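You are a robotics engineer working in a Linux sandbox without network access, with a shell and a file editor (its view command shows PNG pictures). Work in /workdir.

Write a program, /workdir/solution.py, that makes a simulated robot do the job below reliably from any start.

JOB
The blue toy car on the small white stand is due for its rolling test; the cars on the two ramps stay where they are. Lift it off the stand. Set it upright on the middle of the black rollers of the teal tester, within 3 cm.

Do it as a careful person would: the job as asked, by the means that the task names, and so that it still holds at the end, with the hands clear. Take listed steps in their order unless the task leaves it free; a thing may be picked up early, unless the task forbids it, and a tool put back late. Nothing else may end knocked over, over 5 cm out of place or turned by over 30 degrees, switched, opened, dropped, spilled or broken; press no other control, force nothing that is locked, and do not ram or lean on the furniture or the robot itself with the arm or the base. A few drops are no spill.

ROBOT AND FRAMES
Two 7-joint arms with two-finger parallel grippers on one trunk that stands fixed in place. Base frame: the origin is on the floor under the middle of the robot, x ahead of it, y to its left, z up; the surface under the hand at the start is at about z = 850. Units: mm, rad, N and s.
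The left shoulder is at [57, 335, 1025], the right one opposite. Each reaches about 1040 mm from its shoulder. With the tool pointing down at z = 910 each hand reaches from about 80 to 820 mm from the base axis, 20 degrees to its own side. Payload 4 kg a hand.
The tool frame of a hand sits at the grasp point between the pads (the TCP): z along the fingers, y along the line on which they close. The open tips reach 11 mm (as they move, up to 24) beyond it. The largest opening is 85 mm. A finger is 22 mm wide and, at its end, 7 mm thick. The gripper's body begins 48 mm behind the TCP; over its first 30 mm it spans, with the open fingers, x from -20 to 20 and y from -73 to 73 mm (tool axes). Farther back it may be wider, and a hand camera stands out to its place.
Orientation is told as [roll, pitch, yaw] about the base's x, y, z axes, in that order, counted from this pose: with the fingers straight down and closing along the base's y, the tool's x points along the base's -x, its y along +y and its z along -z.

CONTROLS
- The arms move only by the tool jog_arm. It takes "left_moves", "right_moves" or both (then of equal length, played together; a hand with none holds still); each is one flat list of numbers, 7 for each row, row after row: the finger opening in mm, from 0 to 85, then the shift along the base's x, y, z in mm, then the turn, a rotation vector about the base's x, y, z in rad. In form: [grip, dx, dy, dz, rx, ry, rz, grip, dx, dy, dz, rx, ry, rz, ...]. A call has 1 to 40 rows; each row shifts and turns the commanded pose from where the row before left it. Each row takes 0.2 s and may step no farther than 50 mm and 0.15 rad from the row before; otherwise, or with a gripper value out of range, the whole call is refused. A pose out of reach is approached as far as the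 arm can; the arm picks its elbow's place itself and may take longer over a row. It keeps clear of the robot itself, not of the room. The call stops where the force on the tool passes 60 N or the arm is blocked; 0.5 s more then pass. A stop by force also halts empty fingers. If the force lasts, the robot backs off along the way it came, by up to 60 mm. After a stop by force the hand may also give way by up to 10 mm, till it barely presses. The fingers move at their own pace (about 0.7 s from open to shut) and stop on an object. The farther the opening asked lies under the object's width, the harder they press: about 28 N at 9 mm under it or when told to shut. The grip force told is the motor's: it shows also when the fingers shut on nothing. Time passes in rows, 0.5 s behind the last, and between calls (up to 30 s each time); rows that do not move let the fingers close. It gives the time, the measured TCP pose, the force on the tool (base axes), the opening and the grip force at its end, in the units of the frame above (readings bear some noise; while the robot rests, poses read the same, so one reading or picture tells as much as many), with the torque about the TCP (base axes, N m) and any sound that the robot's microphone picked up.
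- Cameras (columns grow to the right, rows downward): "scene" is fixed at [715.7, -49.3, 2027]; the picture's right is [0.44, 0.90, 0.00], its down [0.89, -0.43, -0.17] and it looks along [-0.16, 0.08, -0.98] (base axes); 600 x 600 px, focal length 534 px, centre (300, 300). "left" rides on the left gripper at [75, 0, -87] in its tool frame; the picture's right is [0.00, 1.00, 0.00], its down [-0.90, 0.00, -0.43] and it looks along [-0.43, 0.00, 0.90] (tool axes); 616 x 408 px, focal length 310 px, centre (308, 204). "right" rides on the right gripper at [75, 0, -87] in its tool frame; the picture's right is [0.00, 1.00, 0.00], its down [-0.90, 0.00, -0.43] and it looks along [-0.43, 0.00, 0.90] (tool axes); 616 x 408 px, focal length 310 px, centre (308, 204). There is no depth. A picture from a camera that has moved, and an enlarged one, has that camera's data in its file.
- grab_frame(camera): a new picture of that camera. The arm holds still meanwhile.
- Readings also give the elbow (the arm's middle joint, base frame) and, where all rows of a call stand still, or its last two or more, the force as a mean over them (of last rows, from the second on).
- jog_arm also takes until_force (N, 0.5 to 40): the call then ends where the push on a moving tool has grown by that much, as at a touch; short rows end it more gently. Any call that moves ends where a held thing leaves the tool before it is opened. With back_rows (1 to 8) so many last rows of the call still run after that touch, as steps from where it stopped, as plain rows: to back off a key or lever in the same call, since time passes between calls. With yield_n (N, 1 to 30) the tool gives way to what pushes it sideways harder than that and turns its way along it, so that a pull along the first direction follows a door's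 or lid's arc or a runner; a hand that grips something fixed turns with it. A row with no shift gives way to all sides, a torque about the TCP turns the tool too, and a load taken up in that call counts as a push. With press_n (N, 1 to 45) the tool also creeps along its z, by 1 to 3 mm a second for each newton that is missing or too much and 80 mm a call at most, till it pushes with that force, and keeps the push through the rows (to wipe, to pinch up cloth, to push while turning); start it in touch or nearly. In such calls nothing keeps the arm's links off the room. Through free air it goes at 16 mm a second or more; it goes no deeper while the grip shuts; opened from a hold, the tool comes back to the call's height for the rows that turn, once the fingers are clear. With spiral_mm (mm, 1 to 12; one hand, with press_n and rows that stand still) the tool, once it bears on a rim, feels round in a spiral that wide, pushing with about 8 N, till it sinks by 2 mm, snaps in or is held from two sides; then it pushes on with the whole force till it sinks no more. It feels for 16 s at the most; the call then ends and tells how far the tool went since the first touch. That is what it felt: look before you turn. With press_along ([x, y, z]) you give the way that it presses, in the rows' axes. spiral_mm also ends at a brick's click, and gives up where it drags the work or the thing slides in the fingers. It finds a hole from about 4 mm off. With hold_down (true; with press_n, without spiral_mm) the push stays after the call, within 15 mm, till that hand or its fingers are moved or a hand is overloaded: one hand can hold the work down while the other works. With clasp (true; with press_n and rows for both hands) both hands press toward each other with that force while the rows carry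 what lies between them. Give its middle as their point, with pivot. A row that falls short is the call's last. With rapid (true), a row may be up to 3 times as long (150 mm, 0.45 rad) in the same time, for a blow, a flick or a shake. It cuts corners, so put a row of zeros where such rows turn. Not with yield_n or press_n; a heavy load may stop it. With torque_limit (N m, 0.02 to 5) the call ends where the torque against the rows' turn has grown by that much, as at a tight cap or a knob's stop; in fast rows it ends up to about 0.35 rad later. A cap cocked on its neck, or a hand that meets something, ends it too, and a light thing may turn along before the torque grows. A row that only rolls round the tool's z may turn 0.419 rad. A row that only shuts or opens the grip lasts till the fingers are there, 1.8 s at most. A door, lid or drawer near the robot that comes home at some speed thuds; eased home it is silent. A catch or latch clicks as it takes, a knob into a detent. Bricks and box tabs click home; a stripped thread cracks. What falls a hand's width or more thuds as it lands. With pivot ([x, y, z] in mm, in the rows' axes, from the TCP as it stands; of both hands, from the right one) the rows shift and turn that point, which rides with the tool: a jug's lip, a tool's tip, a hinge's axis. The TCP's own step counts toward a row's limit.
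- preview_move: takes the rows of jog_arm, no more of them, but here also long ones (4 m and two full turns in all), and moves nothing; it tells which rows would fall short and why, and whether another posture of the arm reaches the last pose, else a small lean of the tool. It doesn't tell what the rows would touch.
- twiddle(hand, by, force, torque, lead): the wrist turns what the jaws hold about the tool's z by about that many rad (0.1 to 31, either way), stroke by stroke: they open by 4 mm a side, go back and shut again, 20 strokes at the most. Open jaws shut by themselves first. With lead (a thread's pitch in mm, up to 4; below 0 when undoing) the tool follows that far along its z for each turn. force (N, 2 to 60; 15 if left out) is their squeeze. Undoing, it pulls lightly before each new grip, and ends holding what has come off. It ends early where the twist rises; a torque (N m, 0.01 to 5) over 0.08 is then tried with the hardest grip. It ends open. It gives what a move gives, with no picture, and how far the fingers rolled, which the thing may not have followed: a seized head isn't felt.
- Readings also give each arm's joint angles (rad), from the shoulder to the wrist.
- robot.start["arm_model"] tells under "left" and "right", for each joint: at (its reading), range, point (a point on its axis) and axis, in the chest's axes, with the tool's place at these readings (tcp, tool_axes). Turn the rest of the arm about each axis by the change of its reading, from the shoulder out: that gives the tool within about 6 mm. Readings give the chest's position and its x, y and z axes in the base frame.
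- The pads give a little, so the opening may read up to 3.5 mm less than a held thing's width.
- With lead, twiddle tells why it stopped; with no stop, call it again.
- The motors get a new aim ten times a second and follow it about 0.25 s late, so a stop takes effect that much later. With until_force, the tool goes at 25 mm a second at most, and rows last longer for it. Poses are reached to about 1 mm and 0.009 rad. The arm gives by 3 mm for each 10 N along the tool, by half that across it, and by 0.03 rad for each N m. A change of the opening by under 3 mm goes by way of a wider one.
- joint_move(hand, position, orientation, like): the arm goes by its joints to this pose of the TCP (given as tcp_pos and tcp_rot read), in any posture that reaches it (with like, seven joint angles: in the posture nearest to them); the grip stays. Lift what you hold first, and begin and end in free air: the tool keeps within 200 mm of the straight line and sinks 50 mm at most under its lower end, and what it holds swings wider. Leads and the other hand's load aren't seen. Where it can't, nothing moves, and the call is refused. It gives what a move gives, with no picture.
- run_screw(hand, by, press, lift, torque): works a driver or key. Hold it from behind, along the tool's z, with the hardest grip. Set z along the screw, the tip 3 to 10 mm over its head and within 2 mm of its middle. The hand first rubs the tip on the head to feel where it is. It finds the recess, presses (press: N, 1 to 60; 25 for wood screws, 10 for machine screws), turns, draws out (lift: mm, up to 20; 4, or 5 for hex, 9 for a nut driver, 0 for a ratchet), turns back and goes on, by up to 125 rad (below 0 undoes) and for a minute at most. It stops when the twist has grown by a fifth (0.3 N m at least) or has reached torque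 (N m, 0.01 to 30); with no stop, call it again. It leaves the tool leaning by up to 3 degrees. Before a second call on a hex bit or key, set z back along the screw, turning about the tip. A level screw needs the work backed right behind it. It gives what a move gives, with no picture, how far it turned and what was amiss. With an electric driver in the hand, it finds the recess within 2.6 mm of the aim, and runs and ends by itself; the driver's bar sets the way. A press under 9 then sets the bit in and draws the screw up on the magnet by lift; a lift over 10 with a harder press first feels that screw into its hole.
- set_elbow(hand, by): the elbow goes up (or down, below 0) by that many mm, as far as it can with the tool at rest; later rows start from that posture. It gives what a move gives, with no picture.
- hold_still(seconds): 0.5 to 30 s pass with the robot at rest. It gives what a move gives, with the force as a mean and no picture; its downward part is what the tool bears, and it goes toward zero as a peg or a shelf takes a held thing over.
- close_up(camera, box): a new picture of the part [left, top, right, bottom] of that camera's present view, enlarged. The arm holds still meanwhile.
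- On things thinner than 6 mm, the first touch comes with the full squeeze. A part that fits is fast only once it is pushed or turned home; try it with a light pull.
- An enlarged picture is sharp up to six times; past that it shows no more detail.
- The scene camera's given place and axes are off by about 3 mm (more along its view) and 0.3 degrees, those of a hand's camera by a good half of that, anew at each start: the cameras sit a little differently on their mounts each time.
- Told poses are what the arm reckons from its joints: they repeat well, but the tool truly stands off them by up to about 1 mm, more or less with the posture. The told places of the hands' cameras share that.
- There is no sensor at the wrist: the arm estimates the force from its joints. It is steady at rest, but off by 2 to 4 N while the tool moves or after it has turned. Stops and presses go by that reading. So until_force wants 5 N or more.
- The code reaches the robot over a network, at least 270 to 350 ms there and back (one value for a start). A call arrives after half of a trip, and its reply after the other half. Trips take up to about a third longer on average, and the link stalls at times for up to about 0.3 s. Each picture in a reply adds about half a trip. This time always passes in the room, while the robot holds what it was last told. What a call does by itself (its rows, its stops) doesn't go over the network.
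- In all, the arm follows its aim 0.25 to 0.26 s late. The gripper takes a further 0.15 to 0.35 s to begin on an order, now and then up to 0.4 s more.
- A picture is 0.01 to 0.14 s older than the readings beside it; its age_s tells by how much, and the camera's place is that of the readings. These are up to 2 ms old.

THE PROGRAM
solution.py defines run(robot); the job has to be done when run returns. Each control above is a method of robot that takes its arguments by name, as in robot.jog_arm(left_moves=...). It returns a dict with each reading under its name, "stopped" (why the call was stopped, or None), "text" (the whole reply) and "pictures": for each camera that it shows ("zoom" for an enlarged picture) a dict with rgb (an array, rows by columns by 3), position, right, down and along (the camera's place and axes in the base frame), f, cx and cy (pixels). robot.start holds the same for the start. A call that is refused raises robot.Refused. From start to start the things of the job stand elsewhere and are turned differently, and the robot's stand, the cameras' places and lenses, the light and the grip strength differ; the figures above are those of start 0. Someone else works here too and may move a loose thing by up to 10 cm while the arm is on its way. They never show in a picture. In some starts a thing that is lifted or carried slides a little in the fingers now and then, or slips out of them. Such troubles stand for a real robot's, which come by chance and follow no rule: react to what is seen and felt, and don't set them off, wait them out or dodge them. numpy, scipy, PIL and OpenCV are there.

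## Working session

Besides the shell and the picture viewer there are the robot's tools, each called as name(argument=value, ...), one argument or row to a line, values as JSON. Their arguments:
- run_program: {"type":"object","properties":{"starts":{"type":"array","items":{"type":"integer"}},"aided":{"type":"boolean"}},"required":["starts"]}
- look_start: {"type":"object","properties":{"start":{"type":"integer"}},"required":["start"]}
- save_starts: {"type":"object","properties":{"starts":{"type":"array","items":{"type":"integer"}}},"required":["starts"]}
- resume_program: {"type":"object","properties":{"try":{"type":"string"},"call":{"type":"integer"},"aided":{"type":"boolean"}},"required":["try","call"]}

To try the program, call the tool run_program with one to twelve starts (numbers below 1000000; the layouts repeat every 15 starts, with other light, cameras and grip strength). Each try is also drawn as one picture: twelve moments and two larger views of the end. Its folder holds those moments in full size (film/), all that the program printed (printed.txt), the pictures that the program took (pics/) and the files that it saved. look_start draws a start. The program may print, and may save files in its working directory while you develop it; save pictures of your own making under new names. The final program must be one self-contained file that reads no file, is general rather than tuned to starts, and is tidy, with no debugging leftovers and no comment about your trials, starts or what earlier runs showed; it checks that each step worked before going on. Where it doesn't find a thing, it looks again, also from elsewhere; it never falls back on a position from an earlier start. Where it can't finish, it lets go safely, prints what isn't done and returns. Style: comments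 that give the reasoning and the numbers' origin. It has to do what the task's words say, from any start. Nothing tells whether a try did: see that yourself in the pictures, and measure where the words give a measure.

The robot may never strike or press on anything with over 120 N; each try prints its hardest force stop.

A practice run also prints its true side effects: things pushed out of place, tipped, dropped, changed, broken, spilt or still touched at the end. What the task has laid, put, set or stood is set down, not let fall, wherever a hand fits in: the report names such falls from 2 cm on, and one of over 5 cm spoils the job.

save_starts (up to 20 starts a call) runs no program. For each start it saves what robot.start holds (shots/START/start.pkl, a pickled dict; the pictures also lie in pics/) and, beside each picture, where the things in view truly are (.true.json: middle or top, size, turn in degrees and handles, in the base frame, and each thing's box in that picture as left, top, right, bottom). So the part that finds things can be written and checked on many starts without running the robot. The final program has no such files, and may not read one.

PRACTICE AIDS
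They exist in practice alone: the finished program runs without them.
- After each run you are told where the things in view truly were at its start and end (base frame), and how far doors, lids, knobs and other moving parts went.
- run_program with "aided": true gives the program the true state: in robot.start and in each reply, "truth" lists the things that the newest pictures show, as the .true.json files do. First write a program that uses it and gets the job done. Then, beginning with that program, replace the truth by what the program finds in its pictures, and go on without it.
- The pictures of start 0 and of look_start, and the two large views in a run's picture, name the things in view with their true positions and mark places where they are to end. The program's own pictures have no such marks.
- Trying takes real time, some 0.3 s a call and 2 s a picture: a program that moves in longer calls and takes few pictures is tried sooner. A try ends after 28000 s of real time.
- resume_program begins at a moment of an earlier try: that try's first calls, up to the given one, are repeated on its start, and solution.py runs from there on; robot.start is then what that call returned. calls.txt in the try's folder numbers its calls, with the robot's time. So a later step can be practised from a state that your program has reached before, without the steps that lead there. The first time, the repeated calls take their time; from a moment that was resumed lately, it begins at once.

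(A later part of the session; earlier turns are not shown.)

```bash
cd /workdir; python3 -c "
import json
seen=set()
for i in [1,12,16]:
    for c in ['scene','left','right']:
      for t in json.load(open(f'shots/{i}/pics/000_{c}.true.json'))['things']:
        t.pop('box',None)
        s=json.dumps(t)
        if s not in seen and 'spare' not in s: seen.add(s); print(s)
"
cat > solution.py <<'EOF'
import numpy as np, pickle
from scipy.spatial.transform import Rotation as Rot
R0=np.diag([-1.,1,-1])
def run(robot):
    st={'r':robot.start}
    def pose(h):
        r=st['r']; return np.array(r[h+'_tcp_pos']),Rot.from_euler('xyz',r[h+'_tcp_rot'])
    def go(h,p,rpy,grip=85):
        p0,r0=pose(h); d=np.array(p)-p0; w=(Rot.from_euler('xyz',rpy)*r0.inv()).as_rotvec()
        n=int(max(np.linalg.norm(d)/35,np.linalg.norm(w)/0.12))+1
        r=robot.jog_arm(**{h+'_moves':[float(v) for v in [grip,*(d/n),*(w/n)]*n]})
        st['r']=r; print(h,p,rpy,'->',r[h+'_tcp_pos'],r[h+'_tcp_rot'],r['stopped'],r[h+'_joint angles'],list(r['pictures']),r['time_s'])
        return r
    T=robot.start['truth']; print(type(T),str(T)[:300])
    car=np.array([587.,142,915]); tes=np.array([785.,-165,899])
    sc=robot.start['pictures']['scene']
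    def proj(c,p):
        d=p-c['position']; return np.array([c['cx']+c['f']*d@c['right']/(d@c['along']),c['cy']+c['f']*d@c['down']/(d@c['along'])])
    out=[]
    for p,s in((car,85),(tes,130)):
        u=proj(sc,p); r=robot.close_up(camera='scene',box=[int(u[0]-s),int(u[1]-s),int(u[0]+s),int(u[1]+s)]); out.append(r); print(r['text']); print(r.keys())
    a=np.radians(55); ax=np.array([np.cos(a),np.sin(a),0]); sd=np.array([-ax[1],ax[0],0])
    out.append(go('left',[400,400,1150],[0,0,0])); print(out[-1]['text'])
    out.append(go('left',car+sd*150+[0,0,100],[0,-0.9,a-np.pi/2]))
    out.append(go('left',car+sd*110+[0,0,15],[0,-0.9,a-np.pi/2]))
    out.append(robot.grab_frame(camera='left'))
    out.append(robot.close_up(camera='left',box=[154,60,462,264]))
    out.append(go('left',car+sd*150+[0,0,100],[0,-0.9,a-np.pi/2]))
    out.append(go('left',[350,480,1150],[0,0,0]))
    out.append(go('right',car+[0,0,200]-ax*60,[0,0,a]))
    out.append(robot.grab_frame(camera='right'))
    out.append(go('right',car+[0,0,100]-ax*20,[0,0,a]))
    out.append(robot.grab_frame(camera='right'))
    out.append(go('right',car+[0,0,80]-ax*46,[0,-0.52,a]))
    out.append(robot.grab_frame(camera='right'))
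    out.append(go('right',car+[0,0,150]-ax*46,[0,-0.52,a]))
    out.append(go('right',tes+[-70,0,150],[0,-0.3,0]))
    out.append(robot.grab_frame(camera='right'))
    out.append(go('right',tes+[-30,0,70],[0,-0.52,0]))
    out.append(robot.grab_frame(camera='right'))
    out.append(robot.grab_frame(camera='scene'))
    pickle.dump(out,open('explore.pkl','wb'))
EOF
```

```text
{"name": "toy car", "centre": [587.0, 192.0, 915.0], "size": [84.0, 164.0, 54.0], "yaw": -35.0, "tilt": 0, "foot_top_z": [887.0, 942.0]}
{"name": "tester rollers", "top": [785.0, -115.0, 899.0], "size": [100.0, 184.0], "yaw": -90.0}
{"name": "direction switch", "centre": [616.0, -265.0, 1039.0], "handles": [[612.0, -265.0, 1039.0]], "moves": "slides", "axis": [0.0, 0.0, 1.0], "now": -5.0, "shut_open": [-5.0, 5.0]}
{"name": "cordless screwdriver", "centre": [635.0, -265.0, 975.0], "size": [34.0, 34.0, 177.0], "yaw": -90.0, "tilt": 0, "foot_top_z": [886.0, 1063.0]}
{"name": "parts tray", "centre": [532.0, -250.0, 862.0], "size": [85.0, 55.0, 24.0], "yaw": -92.0, "tilt": 0, "foot_top_z": [850.0, 874.0]}
{"name": "car roof", "centre": [560.0, -107.0, 853.0], "size": [57.0, 45.0, 7.0], "yaw": -80.0, "tilt": 0, "foot_top_z": [850.0, 857.0]}
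{"name": "stop button", "centre": [619.0, -145.0, 887.0], "handles": [[619.0, -145.0, 891.0]], "moves": "slides", "axis": [0.0, 0.0, -1.0], "now": -0.0, "shut_open": [0.0, 3.0]}
{"name": "start button", "centre": [619.0, -85.0, 887.0], "handles": [[619.0, -85.0, 891.0]], "moves": "slides", "axis": [0.0, 0.0, -1.0], "now": -0.0, "shut_open": [0.0, 3.0]}
{"name": "direction switch", "centre": [615.0, -265.0, 1039.0], "handles": [[611.0, -265.0, 1039.0]], "moves": "slides", "axis": [0.0, 0.0, 1.0], "now": -5.0, "shut_open": [-5.0, 5.0]}
{"name": "bonnet screw", "centre": [568.0, 165.0, 923.0], "size": [9.0, 9.0, 10.0], "yaw": -35.0, "tilt": 0, "foot_top_z": [918.0, 928.0]}
{"name": "car roof", "centre": [597.0, 206.0, 941.0], "size": [57.0, 45.0, 7.0], "yaw": -35.0, "tilt": 0, "foot_top_z": [938.0, 945.0]}
{"name": "roof screw", "centre": [601.0, 212.0, 942.0], "size": [9.0, 9.0, 10.0], "yaw": -35.0, "tilt": 0, "foot_top_z": [937.0, 947.0]}
{"name": "front right wheel", "centre": [529.0, 173.0, 897.0], "moves": "turns", "axis": [0.82, -0.57, 0.0], "pivot": [529.0, 173.0, 897.0], "now": 0.0, "shut_open": [0.0, 360.0]}
```

run_program(
  starts=[2],
  aided=true,
)

```text
start 2: the program ran to its end; ended at 31 s after 21 calls; force stops 0; side effects: none; picture: runs/002_start2/film.png
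truly, at the start (base frame, mm): toy car middle [587.0, 142.0, 915.0], turned -35.0 degrees; tester rollers top [785.0, -165.0, 899.0], turned -90.0 degrees; bonnet screw middle [568.0, 115.0, 923.0], turned -35.0 degrees; car roof middle [597.0, 156.0, 941.0], turned -35.0 degrees; roof screw middle [601.0, 162.0, 942.0], turned -35.0 degrees; front right wheel middle [529.0, 123.0, 897.0], turned to 0.0 degrees (shut 0.0, open 360.0); direction switch middle [615.0, -315.0, 1039.0], slid to -5.0 (shut -5.0, open 5.0); front left wheel middle [589.0, 81.0, 897.0], turned to 0.0 degrees (shut 0.0, open 360.0); rear right wheel middle [586.0, 205.0, 897.0], turned to 0.0 degrees (shut 0.0, open 360.0); rear left wheel middle [646.0, 163.0, 897.0], turned to 0.0 degrees (shut 0.0, open 360.0); cordless screwdriver middle [635.0, -315.0, 975.0], turned -90.0 degrees; car roof middle [473.0, -36.0, 853.0], turned -80.0 degrees; spare screw middle [520.0, -276.0, 858.0], turned 10.0 degrees; spare screw middle [530.0, -288.0, 859.0], turned -55.0 degrees; spare screw middle [539.0, -275.0, 858.0], turned -70.0 degrees; parts tray middle [532.0, -300.0, 862.0], turned -92.0 degrees
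truly, at the end (base frame, mm): toy car middle [587.0, 142.0, 915.0], turned -35.0 degrees; tester rollers top [785.0, -165.0, 899.0], turned -90.0 degrees; second test roller middle [749.0, -165.0, 894.0], turned to 0.0 degrees (shut 0.0, open 360.0); first test roller middle [722.0, -165.0, 894.0], turned to 0.0 degrees (shut 0.0, open 360.0); third test roller middle [822.0, -165.0, 894.0], turned to 0.0 degrees (shut 0.0, open 360.0); fourth test roller middle [849.0, -165.0, 894.0], turned to 0.0 degrees (shut 0.0, open 360.0); stop button middle [619.0, -195.0, 887.0], slid to -0.0 (shut 0.0, open 3.0); start button middle [619.0, -135.0, 887.0], slid to -0.0 (shut 0.0, open 3.0); cordless screwdriver middle [635.0, -315.0, 975.0], turned -90.0 degrees; direction switch middle [615.0, -315.0, 1039.0], slid to -5.0 (shut -5.0, open 5.0); roller tester cord middle [928.0, -254.0, 858.0]; charging dock cord middle [833.0, -342.0, 855.0]; roller tester plug middle [978.0, -272.0, 908.0], turned -90.0 degrees; parts tray middle [532.0, -300.0, 862.0], turned -92.0 degrees; supply lead middle [1019.0, -111.0, 872.0]; spare screw middle [530.0, -306.0, 858.0], turned -130.0 degrees
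truly, parts that move: front right wheel turns from 0 (shut) to 360 (open) degrees: 0 at the start, 0 to 0 on the way, 0 at the end; direction switch slides from -5 (shut) to 5 (open) mm: -5 at the start, -5 to -5 on the way, -5 at the end; front left wheel turns from 0 (shut) to 360 (open) degrees: 0 at the start, 0 to 0 on the way, 0 at the end; rear right wheel turns from 0 (shut) to 360 (open) degrees: 0 at the start, 0 to 0 on the way, 0 at the end; rear left wheel turns from 0 (shut) to 360 (open) degrees: 0 at the start, 0 to 0 on the way, 0 at the end; stop button slides from 0 (shut) to 3 (open) mm: -0 at the start, -0 to -0 on the way, -0 at the end; start button slides from 0 (shut) to 3 (open) mm: -0 at the start, -0 to -0 on the way, -0 at the end; first test roller turns from 0 (shut) to 360 (open) degrees: 0 at the start, 0 to 0 on the way, 0 at the end

left_grip_width: 85.2
left_grip_force: 0.0
left_joint angles: [-1.215, 0.267, -1.325, 1.419, 0.257, 1.651, 3.065]
left_elbow: [87.1, 432.0, 1432.0]
right_tcp_pos: [402.6, -222.4, 1179.3]
right_tcp_rot: [0.002, 0.002, 0.002]
right_contact_force: [-0.5, 0.2, -0.2]
right_ft_torque: [-0.11, -0.06, 0.07]
right_grip_width: 85.2
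right_grip_force: 0.0
right_joint angles: [-0.515, 0.243, -1.093, 1.285, 0.215, 1.74, 2.615]
right_elbow: [139.0, -385.0, 1435.0]
left joints allow a turn about the tool's z of: [0.698, -6.283]
chest position: [-0.1, -0.3, 1024.9]
chest axes: [[1.0, 0.0, 0.0], [0.0, 1.0, 0.0001], [0.0, -0.0001, 1.0]]
left [ 464.12719336  228.03646545 1015.        ] [0, -0.9, np.float64(-0.6108652381980153)] -> [464.4, 228.6, 1014.3] [-0.003, -0.898, -0.602] None [-1.464, 0.435, -1.625, 2.393, 1.271, -0.042, 2.475] [] 7.1
left [496.89327513 205.093408   930.        ] [0, -0.9, np.float64(-0.6108652381980153)] -> [497.2, 204.5, 930.0] [0.009, -0.897, -0.62] None [-0.447, 0.391, -0.487, 2.468, 0.693, -0.531, 3.068] [] 9.1
left [ 464.12719336  228.03646545 1015.        ] [0, -0.9, np.float64(-0.6108652381980153)] -> [463.4, 228.2, 1014.5] [0.002, -0.899, -0.613] None [-0.977, 0.04, -0.801, 2.403, 1.562, -0.564, 2.161] [] 11.9
left [350, 480, 1150] [0, 0, 0] -> [350.4, 480.3, 1151.0] [-0.011, 0.0, 0.003] None [-2.468, -0.284, -1.543, 1.461, 2.848, -1.691, 0.888] [] 16.0
right [ 552.58541382   92.85087734 1115.        ] [0, 0, np.float64(0.9599310885968813)] -> [527.9, 44.3, 1122.3] [0.001, -0.009, 0.808] None [0.511, 0.934, -1.243, 0.354, 1.037, 2.049, 3.056] [] 19.3
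right [ 575.52847127  125.61695911 1015.        ] [0, 0, np.float64(0.9599310885968813)] -> [536.2, 59.6, 1100.2] [0.002, -0.01, 0.839] None [0.531, 1.004, -1.445, 0.34, 1.25, 2.051, 3.067] [] 21.1
right [560.61548393 104.31900596 995.        ] [0, -0.52, np.float64(0.9599310885968813)] -> [560.6, 104.2, 996.0] [-0.002, -0.518, 0.958] None [0.035, 1.108, -1.616, 1.365, 1.372, 1.244, 2.634] [] 23.6
right [ 560.61548393  104.31900596 1065.        ] [0, -0.52, np.float64(0.9599310885968813)] -> [560.3, 103.9, 1064.6] [0.0, -0.522, 0.967] None [0.063, 1.033, -1.679, 1.222, 1.293, 1.354, 2.735] [] 25.5
right [ 715. -165. 1049.] [0, -0.3, 0] -> [714.4, -165.0, 1048.4] [0.0, -0.3, -0.003] None [-0.105, 1.018, -1.459, 0.843, 1.286, 1.634, 2.396] [] 28.1
right [ 755. -165.  969.] [0, -0.52, 0] -> [756.0, -164.7, 969.1] [-0.002, -0.517, 0.004] None [-0.216, 1.094, -1.396, 1.189, 1.492, 1.3, 2.154] [] 30.0
```

```bash
cd /workdir/runs/002_start2; ls -R . | head -60; head -c 2500 printed.txt; cat calls.txt | cut -c1-150
```

```text
.:
calls.txt
explore.pkl
film
film.png
pics
printed.txt
solution.py

./film:
00_0s.png
01_7s.png
02_7s.png
03_16s.png
04_16s.png
05_21s.png
06_21s.png
07_28s.png
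08_28s.png
09_31s.png
10_31s.png
11_31s.png

./pics:
000_left.json
000_left.png
000_right.json
000_right.png
000_scene.json
000_scene.png
001_zoom.json
001_zoom.png
002_zoom.json
002_zoom.png
007_left.json
007_left.png
008_zoom.json
008_zoom.png
013_right.json
013_right.png
016_right.json
016_right.png
018_right.json
018_right.png
022_right.json
022_right.png
024_right.json
024_right.png
025_scene.json
025_scene.png
<class 'list'> [{'name': 'toy car', 'centre': [587.0, 142.0, 915.0], 'size': [84.0, 164.0, 54.0], 'yaw': -35.0, 'tilt': 0, 'foot_top_z': [887.0, 942.0]}, {'name': 'tester rollers', 'top': [785.0, -165.0, 899.0], 'size': [100.0, 184.0], 'yaw': -90.0}, {'name': 'bonnet screw', 'centre': [568.0, 115.0, 923.0], 'size'
3.53 times; it has an f, cx and cy of its own
dict_keys(['stopped', 'text', '3.53 times; it has an f, cx and cy of its own', 'truth', 'pictures'])
2.31 times; it has an f, cx and cy of its own
dict_keys(['stopped', 'text', '2.31 times; it has an f, cx and cy of its own', 'truth', 'pictures'])
left [400, 400, 1150] [0, 0, 0] -> [399.5, 399.9, 1150.5] [-0.002, -0.004, -0.002] None [-1.215, 0.267, -1.325, 1.419, 0.257, 1.651, 3.065] [] 3.9
time_s: 3.9
left_tcp_pos: [399.5, 399.9, 1150.5]
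left_tcp_rot: [-0.002, -0.004, -0.002]
left_contact_force: [1.3, -0.2, 0.3]
left_ft_torque: [0.02, -0.01, -0.14]
left_grip_width: 85.2
left_grip_force: 0.0
left_joint angles: [-1.215, 0.267, -1.325, 1.419, 0.257, 1.651, 3.065]
left_elbow: [87.1, 432.0, 1432.0]
right_tcp_pos: [402.6, -222.4, 1179.3]
right_tcp_rot: [0.002, 0.002, 0.002]
right_contact_force: [-0.5, 0.2, -0.2]
right_ft_torque: [-0.11, -0.06, 0.07]
right_grip_width: 85.2
right_grip_force: 0.0
right_joint angles: [-0.515, 0.243, -1.093, 1.285, 0.215, 1.74, 2.615]
right_elbow: [139.0, -385.0, 1435.0]
left joints allow a turn about the tool's z of: [0.698, -6.283]
chest position: [-0.1, -0.3, 1024.9]
chest axes: [[1.0, 0.0, 0.0], [0.0, 1.0, 0.0001], [0.0, -0.0001, 1.0]]
left [ 464.12719336  228.03646545 1015.        ] [0, -0.9, np.float64(-0.6108652381980153)] -> [464.4, 228.6, 1014.3] [-0.003, -0.898, -0.602] None [-1.464, 0.435, -1.625, 2.393, 1.271, -0.042, 2.475] [] 7.1
left [496.89327513 205.093408   930.        ] [0, -0.9, np.float64(-0.6108652381980153)] -> [497.2, 204.5, 930.0] [0.009, -0.897, -0.62] None [-0.447, 0.391, -0.487, 2.468, 0.693, -0.531, 3.068] [] 9.1
left [ 464.12719336  228.03646545 1015.        ] [0, -0.9, np.float64(-0.6108652381980153)] -> [463.4, 228.2, 1014.5] [0.002, -0.899, -0.613] None [-0.977, 0.04, -0.801, 2.403, 1.562, -0.564, 2.161] [] 11.9
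left [350, 480, 1150] [0, 0, 0] -> [350.4, 480.3, 1151.0] [-0.011, 0.0, 0.003] None [-2.468, -0.284, -1.543, 1.461, 2.848, -1.691, 0.888] [] 16.0
right [ 552.58541382   92.85087734 1115.        ] [0, 0, np.float64(0.9599310885968813)] -> [527.9, 44.3, 1122.3] [0.001, -0.009, 0.808] None [0.511, 0.934, -1.243, 0.354, 1.037, 2.049, 3.056]1 0.2 s close_up
2 0.7 s close_up
3 3.9 s jog_arm
4 7.1 s jog_arm
5 9.1 s jog_arm
6 9.4 s grab_frame
7 9.9 s close_up
8 11.9 s jog_arm
9 16.0 s jog_arm
10 19.3 s jog_arm
11 19.7 s grab_frame
12 21.1 s jog_arm
13 21.4 s grab_frame
14 23.6 s jog_arm
15 24.0 s grab_frame
16 25.5 s jog_arm
17 28.1 s jog_arm
18 28.4 s grab_frame
19 30.0 s jog_arm
20 30.4 s grab_frame
21 30.9 s grab_frame
```

View /workdir/runs/002_start2/film.png

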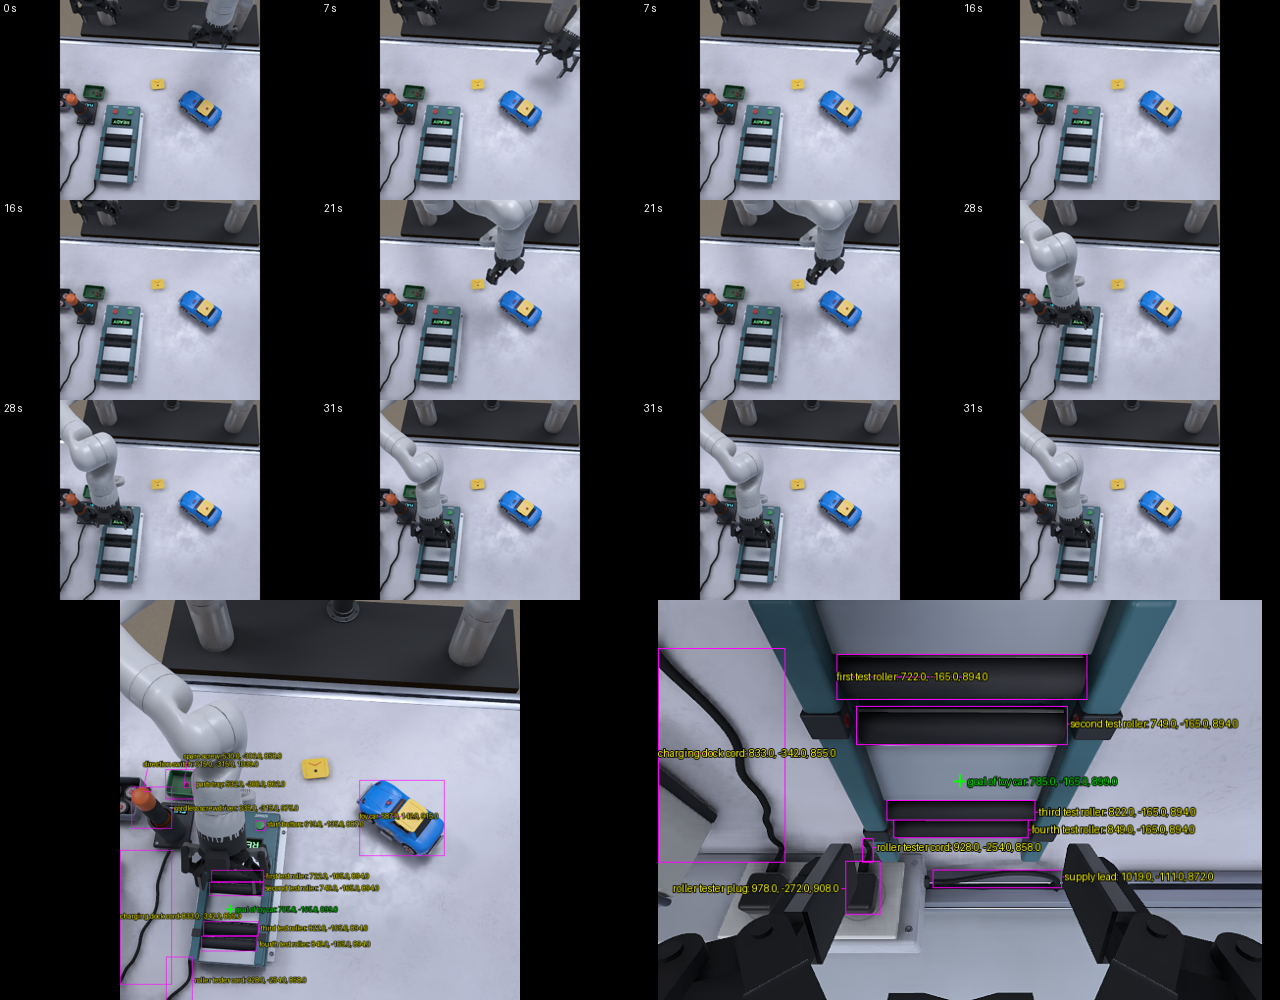

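```bash
cd /workdir; cat > dev/mont.py <<'EOF'
import sys
from PIL import Image
out,cols=sys.argv[1],int(sys.argv[2]); ims=[Image.open(f).convert('RGB') for f in sys.argv[3:]]
w=max(i.width for i in ims);h=max(i.height for i in ims)
M=Image.new('RGB',(w*cols,h*((len(ims)+cols-1)//cols)))
for k,i in enumerate(ims): M.paste(i,(k%cols*w,k//cols*h))
M.save(out)
EOF
P=runs/002_start2/pics; python3 dev/mont.py dev/a.png 2 $P/001_zoom.png $P/002_zoom.png;  python3 dev/mont.py dev/b.png 2 $P/007_left.png $P/008_zoom.png $P/016_right.png $P/018_right.png $P/022_right.png $P/024_right.png; cat $P/008_zoom.json $P/007_left.json
```

```text
{"position": [403.4, 271.0, 926.7], "right": [0.5752, 0.818, 0.0071], "down": [0.1822, -0.1366, 0.9737], "along": [0.7974, -0.5589, -0.2276], "f": 619.4, "cx": 308.0, "cy": 288.0, "age_s": 0.038}{"position": [403.4, 271.0, 926.5], "right": [0.5755, 0.8178, 0.0068], "down": [0.1821, -0.1363, 0.9738], "along": [0.7972, -0.5592, -0.2274], "f": 309.7, "cx": 308.0, "cy": 204.0, "age_s": 0.026}
```

View /workdir/dev/a.png

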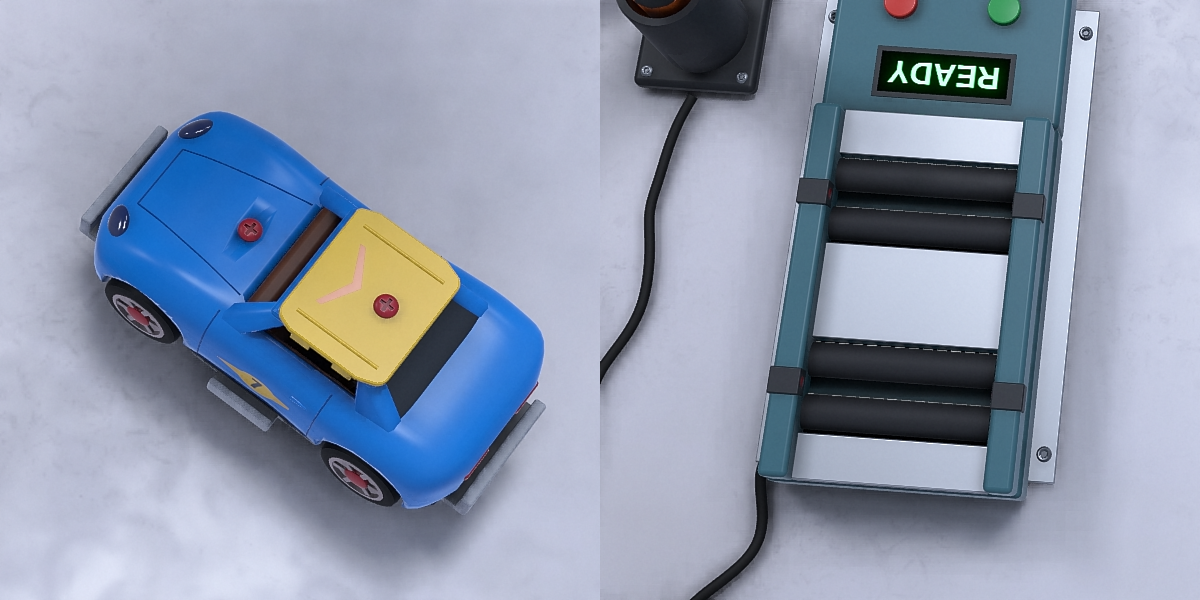

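View /workdir/dev/b.png

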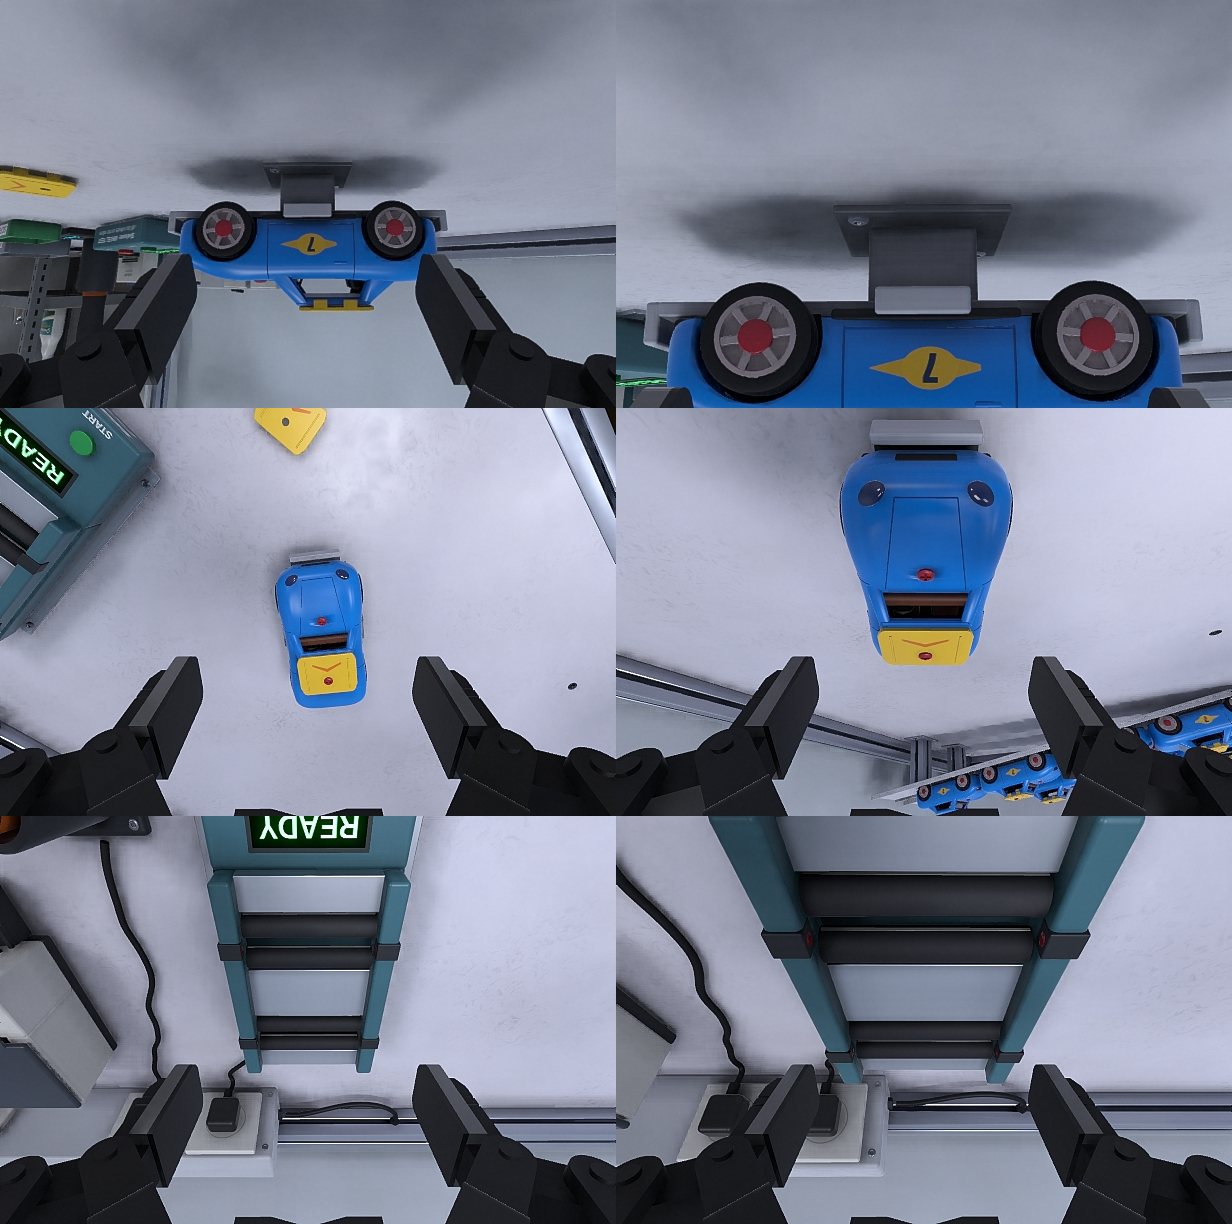

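```bash
cd /workdir; cat > dev/head.py <<'EOF'
import numpy as np, pickle
from scipy.spatial.transform import Rotation as Rot
class Rig:
    def __init__(s,robot):
        s.robot=robot; s.r=robot.start; s.out=[]; s.cmd={h:s.pose(h) for h in('left','right')}; s.g={'left':85,'right':85}
    def pose(s,h): return np.array(s.r[h+'_tcp_pos']),Rot.from_euler('xyz',s.r[h+'_tcp_rot'])
    def go(s,h,p,rpy,grip=None,step=35,rest=0,**kw):
        if grip is not None: s.g[h]=grip
        p0,r0=s.cmd[h]; r1=Rot.from_euler('xyz',rpy); d=np.array(p)-p0; w=(r1*r0.inv()).as_rotvec()
        n=int(max(np.linalg.norm(d)/step,np.linalg.norm(w)/0.12))+1
        r=s.robot.jog_arm(**{h+'_moves':[float(v) for v in [s.g[h],*(d/n),*(w/n)]*n+[s.g[h],0,0,0,0,0,0]*rest]},**kw)
        s.r=r; s.cmd[h]=(np.array(p,float),r1)
        if r['stopped'] or np.linalg.norm(s.pose(h)[0]-p)>4: s.cmd[h]=s.pose(h)
        extra=[l for l in r['text'].split('\n') if not l.startswith(('left_','right_','chest','time_s'))]
        print(r['time_s'],h,np.round(p,1),np.round(rpy,3),'->',r[h+'_tcp_pos'],r[h+'_tcp_rot'],r['stopped'],'F',r[h+'_contact_force'],r[h+'_ft_torque'],'w',r[h+'_grip_width'],r[h+'_grip_force'],r[h+'_joint angles'],extra)
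        return r
    def pic(s,c,tag=''):
        r=s.robot.grab_frame(camera=c); r['state']={k:v for k,v in s.r.items() if k!='pictures'}; r['tag']=tag; s.out.append(r)
        print('  pic',len(s.out)-1,c,tag,[(t['centre'],t['yaw'],t['tilt']) for t in r.get('truth',[]) if t['name']=='toy car'][:1],[k for k in r if k not in('pictures','truth','state','tag')][:5]); return r
EOF
cat dev/head.py > solution.py; cat >> solution.py <<'EOF'
def run(robot):
    g=Rig(robot)
    car=np.array([587.,142,915]); tes=np.array([785.3,-165,899])
    a=np.radians(55); ax=np.array([np.cos(a),np.sin(a),0]); sd=np.array([-ax[1],ax[0],0]); Z=np.array([0,0,1.])
    b=a-np.pi/2
    g.go('left',car+sd*60+Z*130,[0,-0.2,b]); g.pic('left')
    g.go('left',car-sd*30+Z*70,[0,0.2,b]); g.pic('left')
    g.go('left',car+sd*10+Z*70,[0,-0.1,b]); g.pic('left')
    g.go('left',car+sd*50+Z*60,[0,-0.45,b]); g.pic('left')
    g.go('left',car+sd*75+Z*45,[0,-0.75,b]); g.pic('left')
    g.go('left',car+sd*85+Z*15,[0,-0.9,b]); g.pic('left')
    g.go('left',car+sd*75+Z*70,[0,-0.6,b])
    c=b-0.7; u=np.array([np.cos(c),np.sin(c),0])
    g.go('left',car-u*70+Z*65,[0,-0.5,c]); g.pic('left')
    c=b-1.3; u=np.array([np.cos(c),np.sin(c),0])
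    g.go('left',car-u*50+Z*70,[0,-0.3,c]); g.pic('left')
    g.go('left',[450,400,1130],[0,0,-0.5])
    g.go('right',car+Z*100-ax*120,[0,-0.6,a-0.3]); g.pic('right')
    g.go('right',car+Z*40-ax*110,[0,-0.9,a]); g.pic('right')
    g.go('right',car+Z*80-ax*46,[0,-0.52,a]); g.pic('right')
    g.go('right',car+Z*70,[0,-0.52,a]); g.pic('right')
    g.go('right',car+Z*45,[0,-0.52,a]); g.pic('right')
    g.go('right',car-Z*1,[0,-0.52,a],until_force=8); g.pic('right','down')
    g.go('right',car-Z*1,[0,-0.52,a],grip=0,rest=2); g.pic('right','shut')
    g.go('right',car+Z*50,[0,-0.52,a],step=15,rest=3); g.pic('right','lift')
    g.go('right',tes+Z*66,[0,-0.52,0],step=25,rest=3); g.pic('right','over'); g.pic('scene','over')
    r=g.go('right',tes+Z*25,[0,-0.52,0],step=3,until_force=6); g.pic('right','set')
    p=g.pose('right')[0]
    g.go('right',p,[0,-0.52,0],rest=3)
    g.go('right',p,[0,-0.52,0],grip=85,rest=3); g.pic('right','open')
    g.go('right',p+Z*70,[0,-0.52,0]); g.pic('right','up')
    g.go('right',p+Z*120-[70,0,0],[0,-0.3,0]); g.pic('right','up')
    pickle.dump(g.out,open('explore.pkl','wb'))
EOF
```

```text
(no output)
```

run_program(
  starts=[2],
  aided=true,
)

```text
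start 2: the program ran to its end; ended at 63 s after 46 calls; force stops 0; side effects: none; picture: runs/003_start2/film.png
truly, at the start (base frame, mm): toy car middle [587.0, 142.0, 915.0], turned -35.0 degrees; tester rollers top [785.0, -165.0, 899.0], turned -90.0 degrees; bonnet screw middle [568.0, 115.0, 923.0], turned -35.0 degrees; car roof middle [597.0, 156.0, 941.0], turned -35.0 degrees; roof screw middle [601.0, 162.0, 942.0], turned -35.0 degrees; front right wheel middle [529.0, 123.0, 897.0], turned to 0.0 degrees (shut 0.0, open 360.0); direction switch middle [615.0, -315.0, 1039.0], slid to -5.0 (shut -5.0, open 5.0); front left wheel middle [589.0, 81.0, 897.0], turned to 0.0 degrees (shut 0.0, open 360.0); rear right wheel middle [586.0, 205.0, 897.0], turned to 0.0 degrees (shut 0.0, open 360.0); rear left wheel middle [646.0, 163.0, 897.0], turned to 0.0 degrees (shut 0.0, open 360.0); cordless screwdriver middle [635.0, -315.0, 975.0], turned -90.0 degrees; car roof middle [473.0, -36.0, 853.0], turned -80.0 degrees; spare screw middle [520.0, -276.0, 858.0], turned 10.0 degrees; spare screw middle [530.0, -288.0, 859.0], turned -55.0 degrees; spare screw middle [539.0, -275.0, 858.0], turned -70.0 degrees; parts tray middle [532.0, -300.0, 862.0], turned -92.0 degrees
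truly, at the end (base frame, mm): toy car middle [785.0, -166.0, 934.0], turned -90.0 degrees; tester rollers top [785.0, -165.0, 899.0], turned -90.0 degrees; bonnet screw middle [752.0, -166.0, 942.0], turned -90.0 degrees; car roof middle [803.0, -166.0, 961.0], turned -90.0 degrees; roof screw middle [809.0, -166.0, 961.0], turned -90.0 degrees; front left wheel middle [736.0, -202.0, 916.0], turned to 13.6 degrees (shut 0.0, open 360.0); front right wheel middle [736.0, -129.0, 916.0], turned to 14.0 degrees (shut 0.0, open 360.0); first test roller middle [722.0, -165.0, 894.0], turned to -0.1 degrees (shut 0.0, open 360.0); second test roller middle [749.0, -165.0, 894.0], turned to 0.0 degrees (shut 0.0, open 360.0); direction switch middle [615.0, -315.0, 1039.0], slid to -5.0 (shut -5.0, open 5.0); cordless screwdriver middle [635.0, -315.0, 975.0], turned -90.0 degrees; rear right wheel middle [836.0, -129.0, 916.0], turned to 13.2 degrees (shut 0.0, open 360.0); third test roller middle [822.0, -165.0, 894.0], turned to -0.1 degrees (shut 0.0, open 360.0); stop button middle [619.0, -195.0, 887.0], slid to -0.0 (shut 0.0, open 3.0); start button middle [619.0, -135.0, 887.0], slid to -0.0 (shut 0.0, open 3.0); fourth test roller middle [849.0, -165.0, 894.0], turned to 0.0 degrees (shut 0.0, open 360.0)
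truly, parts that move: front right wheel turns from 0 (shut) to 360 (open) degrees: 0 at the start, 0 to 14 on the way, 14 at the end; direction switch slides from -5 (shut) to 5 (open) mm: -5 at the start, -5 to -5 on the way, -5 at the end; front left wheel turns from 0 (shut) to 360 (open) degrees: 0 at the start, 0 to 13.6 on the way, 13.6 at the end; rear right wheel turns from 0 (shut) to 360 (open) degrees: 0 at the start, -0.3 to 13.2 on the way, 13.2 at the end; rear left wheel turns from 0 (shut) to 360 (open) degrees: 0 at the start, 0 to 0 on the way, -0 at the end; start button slides from 0 (shut) to 3 (open) mm: -0 at the start, -0 to -0 on the way, -0 at the end; first test roller turns from 0 (shut) to 360 (open) degrees: 0 at the start, -0.1 to 0 on the way, -0.1 at the end; second test roller turns from 0 (shut) to 360 (open) degrees: 0 at the start, 0 to 0 on the way, 0 at the end
ext', 'taken']
50.1 right [ 785.3 -165.   965. ] [ 0.   -0.52  0.  ] -> [785.0, -165.6, 965.5] [0.0, -0.524, -0.002] None F [-1.3, 4.8, -4.6] [-0.85, -0.5, -0.71] w 80.8 39.5 [0.656, 0.873, 0.857, 1.121, 2.445, -0.878, 0.134] ["right joints allow a turn about the tool's z of: [3.316, -3.142]"]
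  pic 16 right over [([785.0, -166.0, 965.0], -90.0, 0)] ['stopped', 'text', 'taken']
  pic 17 scene over [([785.0, -166.0, 965.0], -90.0, 0)] ['stopped', 'text', 'taken']
54.0 right [ 785.3 -165.   924. ] [ 0.   -0.52  0.  ] -> [785.5, -165.2, 941.1] [0.0, -0.524, -0.002] stopped in row 10 (right hand): the force on the tool changed by as much as was asked; the commanded pose now lies on the row's line, as far along as the tool got F [1.0, -2.5, 0.3] [0.4, 0.29, 0.41] w 80.1 36.1 [0.656, 0.895, 0.84, 1.157, 2.423, -0.824, 0.155] ["right joints allow a turn about the tool's z of: [3.316, -3.142]", "stopped in row 10 (right hand): the force on the tool changed by as much as was asked; the commanded pose now lies on the row's line, as far along as the tool got"]
  pic 18 right set [([788.0, -166.0, 936.0], -90.0, 0)] ['stopped', 'text', 'taken']
56.2 right [ 785.5 -165.2  941.1] [ 0.   -0.52  0.  ] -> [785.5, -165.1, 941.1] [0.0, -0.515, 0.0] None F [0.6, -1.2, 3.0] [0.29, 0.43, 0.32] w 80.1 36.8 [0.653, 0.899, 0.84, 1.145, 2.426, -0.84, 0.152] ["right joints allow a turn about the tool's z of: [3.316, -3.142]"]
58.3 right [ 785.5 -165.2  941.1] [ 0.   -0.52  0.  ] -> [785.5, -165.1, 941.0] [0.0, -0.515, 0.0] None F [1.5, -1.3, 2.5] [0.24, 0.42, 0.29] w 85.2 0.0 [0.653, 0.899, 0.84, 1.147, 2.426, -0.838, 0.152] ["right joints allow a turn about the tool's z of: [3.316, -3.142]"]
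  pic 19 right open [([785.0, -166.0, 934.0], -90.0, 0)] ['stopped', 'text', 'taken']
60.2 right [ 785.5 -165.2 1011.1] [ 0.   -0.52  0.  ] -> [784.9, -165.4, 1010.9] [0.0, -0.515, -0.002] None F [1.6, -1.5, 1.9] [0.25, 0.45, 0.19] w 85.2 0.2 [0.644, 0.846, 0.892, 1.014, 2.473, -1.009, 0.093] ["right joints allow a turn about the tool's z of: [3.316, -3.142]"]
  pic 20 right up [([785.0, -166.0, 934.0], -90.0, 0)] ['stopped', 'text', 'taken']
62.2 right [ 715.5 -165.2 1061.1] [ 0.  -0.3  0. ] -> [715.3, -165.0, 1061.1] [0.002, -0.298, 0.002] None F [0.8, 1.0, 2.2] [0.02, 0.19, 0.15] w 85.2 0.0 [0.609, 0.791, 0.901, 0.843, 2.536, -1.412, 0.024] ["right joints allow a turn about the tool's z of: [3.142, -3.142]"]
  pic 21 right up [([785.0, -166.0, 934.0], -90.0, 0)] ['stopped', 'text', 'taken']
```

```bash
cd /workdir; sed 's/\["right joints allow[^"]*"/[/; s/\["left joints allow[^"]*"/[/' runs/003_start2/printed.txt | cut -c1-260 | sed -n 19,38p; python3 -c "
import pickle,numpy as np
from PIL import Image
o=pickle.load(open('runs/003_start2/explore.pkl','rb'))
I=[list(r['pictures'].values())[0]['rgb'] for r in o]
def m(ix,f): Image.fromarray(np.vstack([np.hstack([I[i] for i in ix[k:k+3]]) for k in range(0,len(ix),3)])).save(f)
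m([0,1,2,3,4,5,6,7,9],'dev/a.png'); m([10,11,12,13,15,16,18,20,21],'dev/b.png')
"
```

```text
26.7 right [ 518.2   43.7 1015. ] [ 0.   -0.6   0.66] -> [518.4, 43.9, 1015.3] [0.002, -0.592, 0.656] None F [-1.0, -2.8, -1.2] [0.52, -0.22, 0.33] w 85.2 0.0 [0.065, 0.51, -0.935, 1.695, 0.853, 0.663, 2.419] []
  pic 8 right  [([587.0, 142.0, 915.0], -35.0, 0)] ['stopped', 'text', 'taken']
29.5 right [523.9  51.9 955. ] [ 0.   -0.9   0.96] -> [523.8, 52.0, 955.8] [0.005, -0.899, 0.955] None F [-1.7, -3.2, -1.9] [0.71, -0.19, 0.48] w 85.2 0.1 [0.499, 0.461, -0.016, 2.046, 1.031, -0.398, 2.436] []
  pic 9 right  [([587.0, 142.0, 915.0], -35.0, 0)] ['stopped', 'text', 'taken']
33.2 right [560.6 104.3 995. ] [ 0.   -0.52  0.96] -> [560.9, 104.3, 995.0] [0.003, -0.518, 0.962] None F [-2.6, -3.9, -1.1] [0.76, -0.39, 0.27] w 85.2 0.1 [0.92, 0.585, 0.475, 1.403, 2.501, -0.799, 0.745] []
  pic 10 right  [([587.0, 142.0, 915.0], -35.0, 0)] ['stopped', 'text', 'taken']
35.0 right [587. 142. 985.] [ 0.   -0.52  0.96] -> [587.4, 142.0, 984.9] [0.003, -0.518, 0.962] None F [-3.7, -3.0, -1.9] [0.62, -0.53, 0.23] w 85.2 0.1 [0.913, 0.696, 0.476, 1.236, 2.492, -0.852, 0.686] []
  pic 11 right  [([587.0, 142.0, 915.0], -35.0, 0)] ['stopped', 'text', 'taken']
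36.5 right [587. 142. 960.] [ 0.   -0.52  0.96] -> [587.1, 142.1, 961.0] [0.004, -0.522, 0.962] None F [-0.7, -4.3, -0.8] [0.81, -0.12, 0.39] w 85.2 0.1 [0.904, 0.714, 0.454, 1.283, 2.466, -0.787, 0.726] []
  pic 12 right  [([587.0, 142.0, 915.0], -35.0, 0)] ['stopped', 'text', 'taken']
39.7 right [587. 142. 914.] [ 0.   -0.52  0.96] -> [587.5, 141.9, 914.1] [0.004, -0.52, 0.962] None F [-1.0, 1.9, 0.7] [-0.29, -0.09, 0.07] w 85.2 0.1 [0.885, 0.761, 0.408, 1.346, 2.416, -0.682, 0.796] []
  pic 13 right down [([587.0, 142.0, 915.0], -35.0, 0)] ['stopped', 'text', 'taken']
42.5 right [587. 142. 914.] [ 0.   -0.52  0.96] -> [587.4, 141.7, 914.8] [0.002, -0.522, 0.956] None F [-1.3, 0.9, 0.9] [-0.24, -0.04, -0.06] w 80.8 39.4 [0.89, 0.759, 0.412, 1.349, 2.416, -0.677, 0.791] []
  pic 14 right shut [([588.0, 141.0, 915.0], -35.0, 0)] ['stopped', 'text', 'taken']
45.2 right [587. 142. 965.] [ 0.   -0.52  0.96] -> [587.0, 142.3, 964.9] [0.002, -0.52, 0.955] None F [-1.3, -0.3, -1.7] [-0.05, -0.26, -0.15] w 80.8 39.1 [0.915, 0.712, 0.469, 1.276, 2.468, -0.798, 0.712] []
  pic 15 right lift [([588.0, 141.0, 965.0], -35.0, 0)] ['stopped', 'text', 'taken']
50.1 right [ 785.3 -165.   965. ] [ 0.   -0.52  0.  ] -> [785.0, -165.6, 965.5] [0.0, -0.524, -0.002] None F [-1.3, 4.8, -4.6] [-0.85, -0.5, -0.71] w 80.8 39.5 [0.656, 0.873, 0.857, 1.121, 2.445, -0.878, 0.134] []
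  pic 16 right over [([785.0, -166.0, 965.0], -90.0, 0)] ['stopped', 'text', 'taken']
  pic 17 scene over [([785.0, -166.0, 965.0], -90.0, 0)] ['stopped', 'text', 'taken']
54.0 right [ 785.3 -165.   924. ] [ 0.   -0.52  0.  ] -> [785.5, -165.2, 941.1] [0.0, -0.524, -0.002] stopped in row 10 (right hand): the force on the tool changed by as much as was asked; the commanded pose now lies on the row's line, as far along as the tool
```

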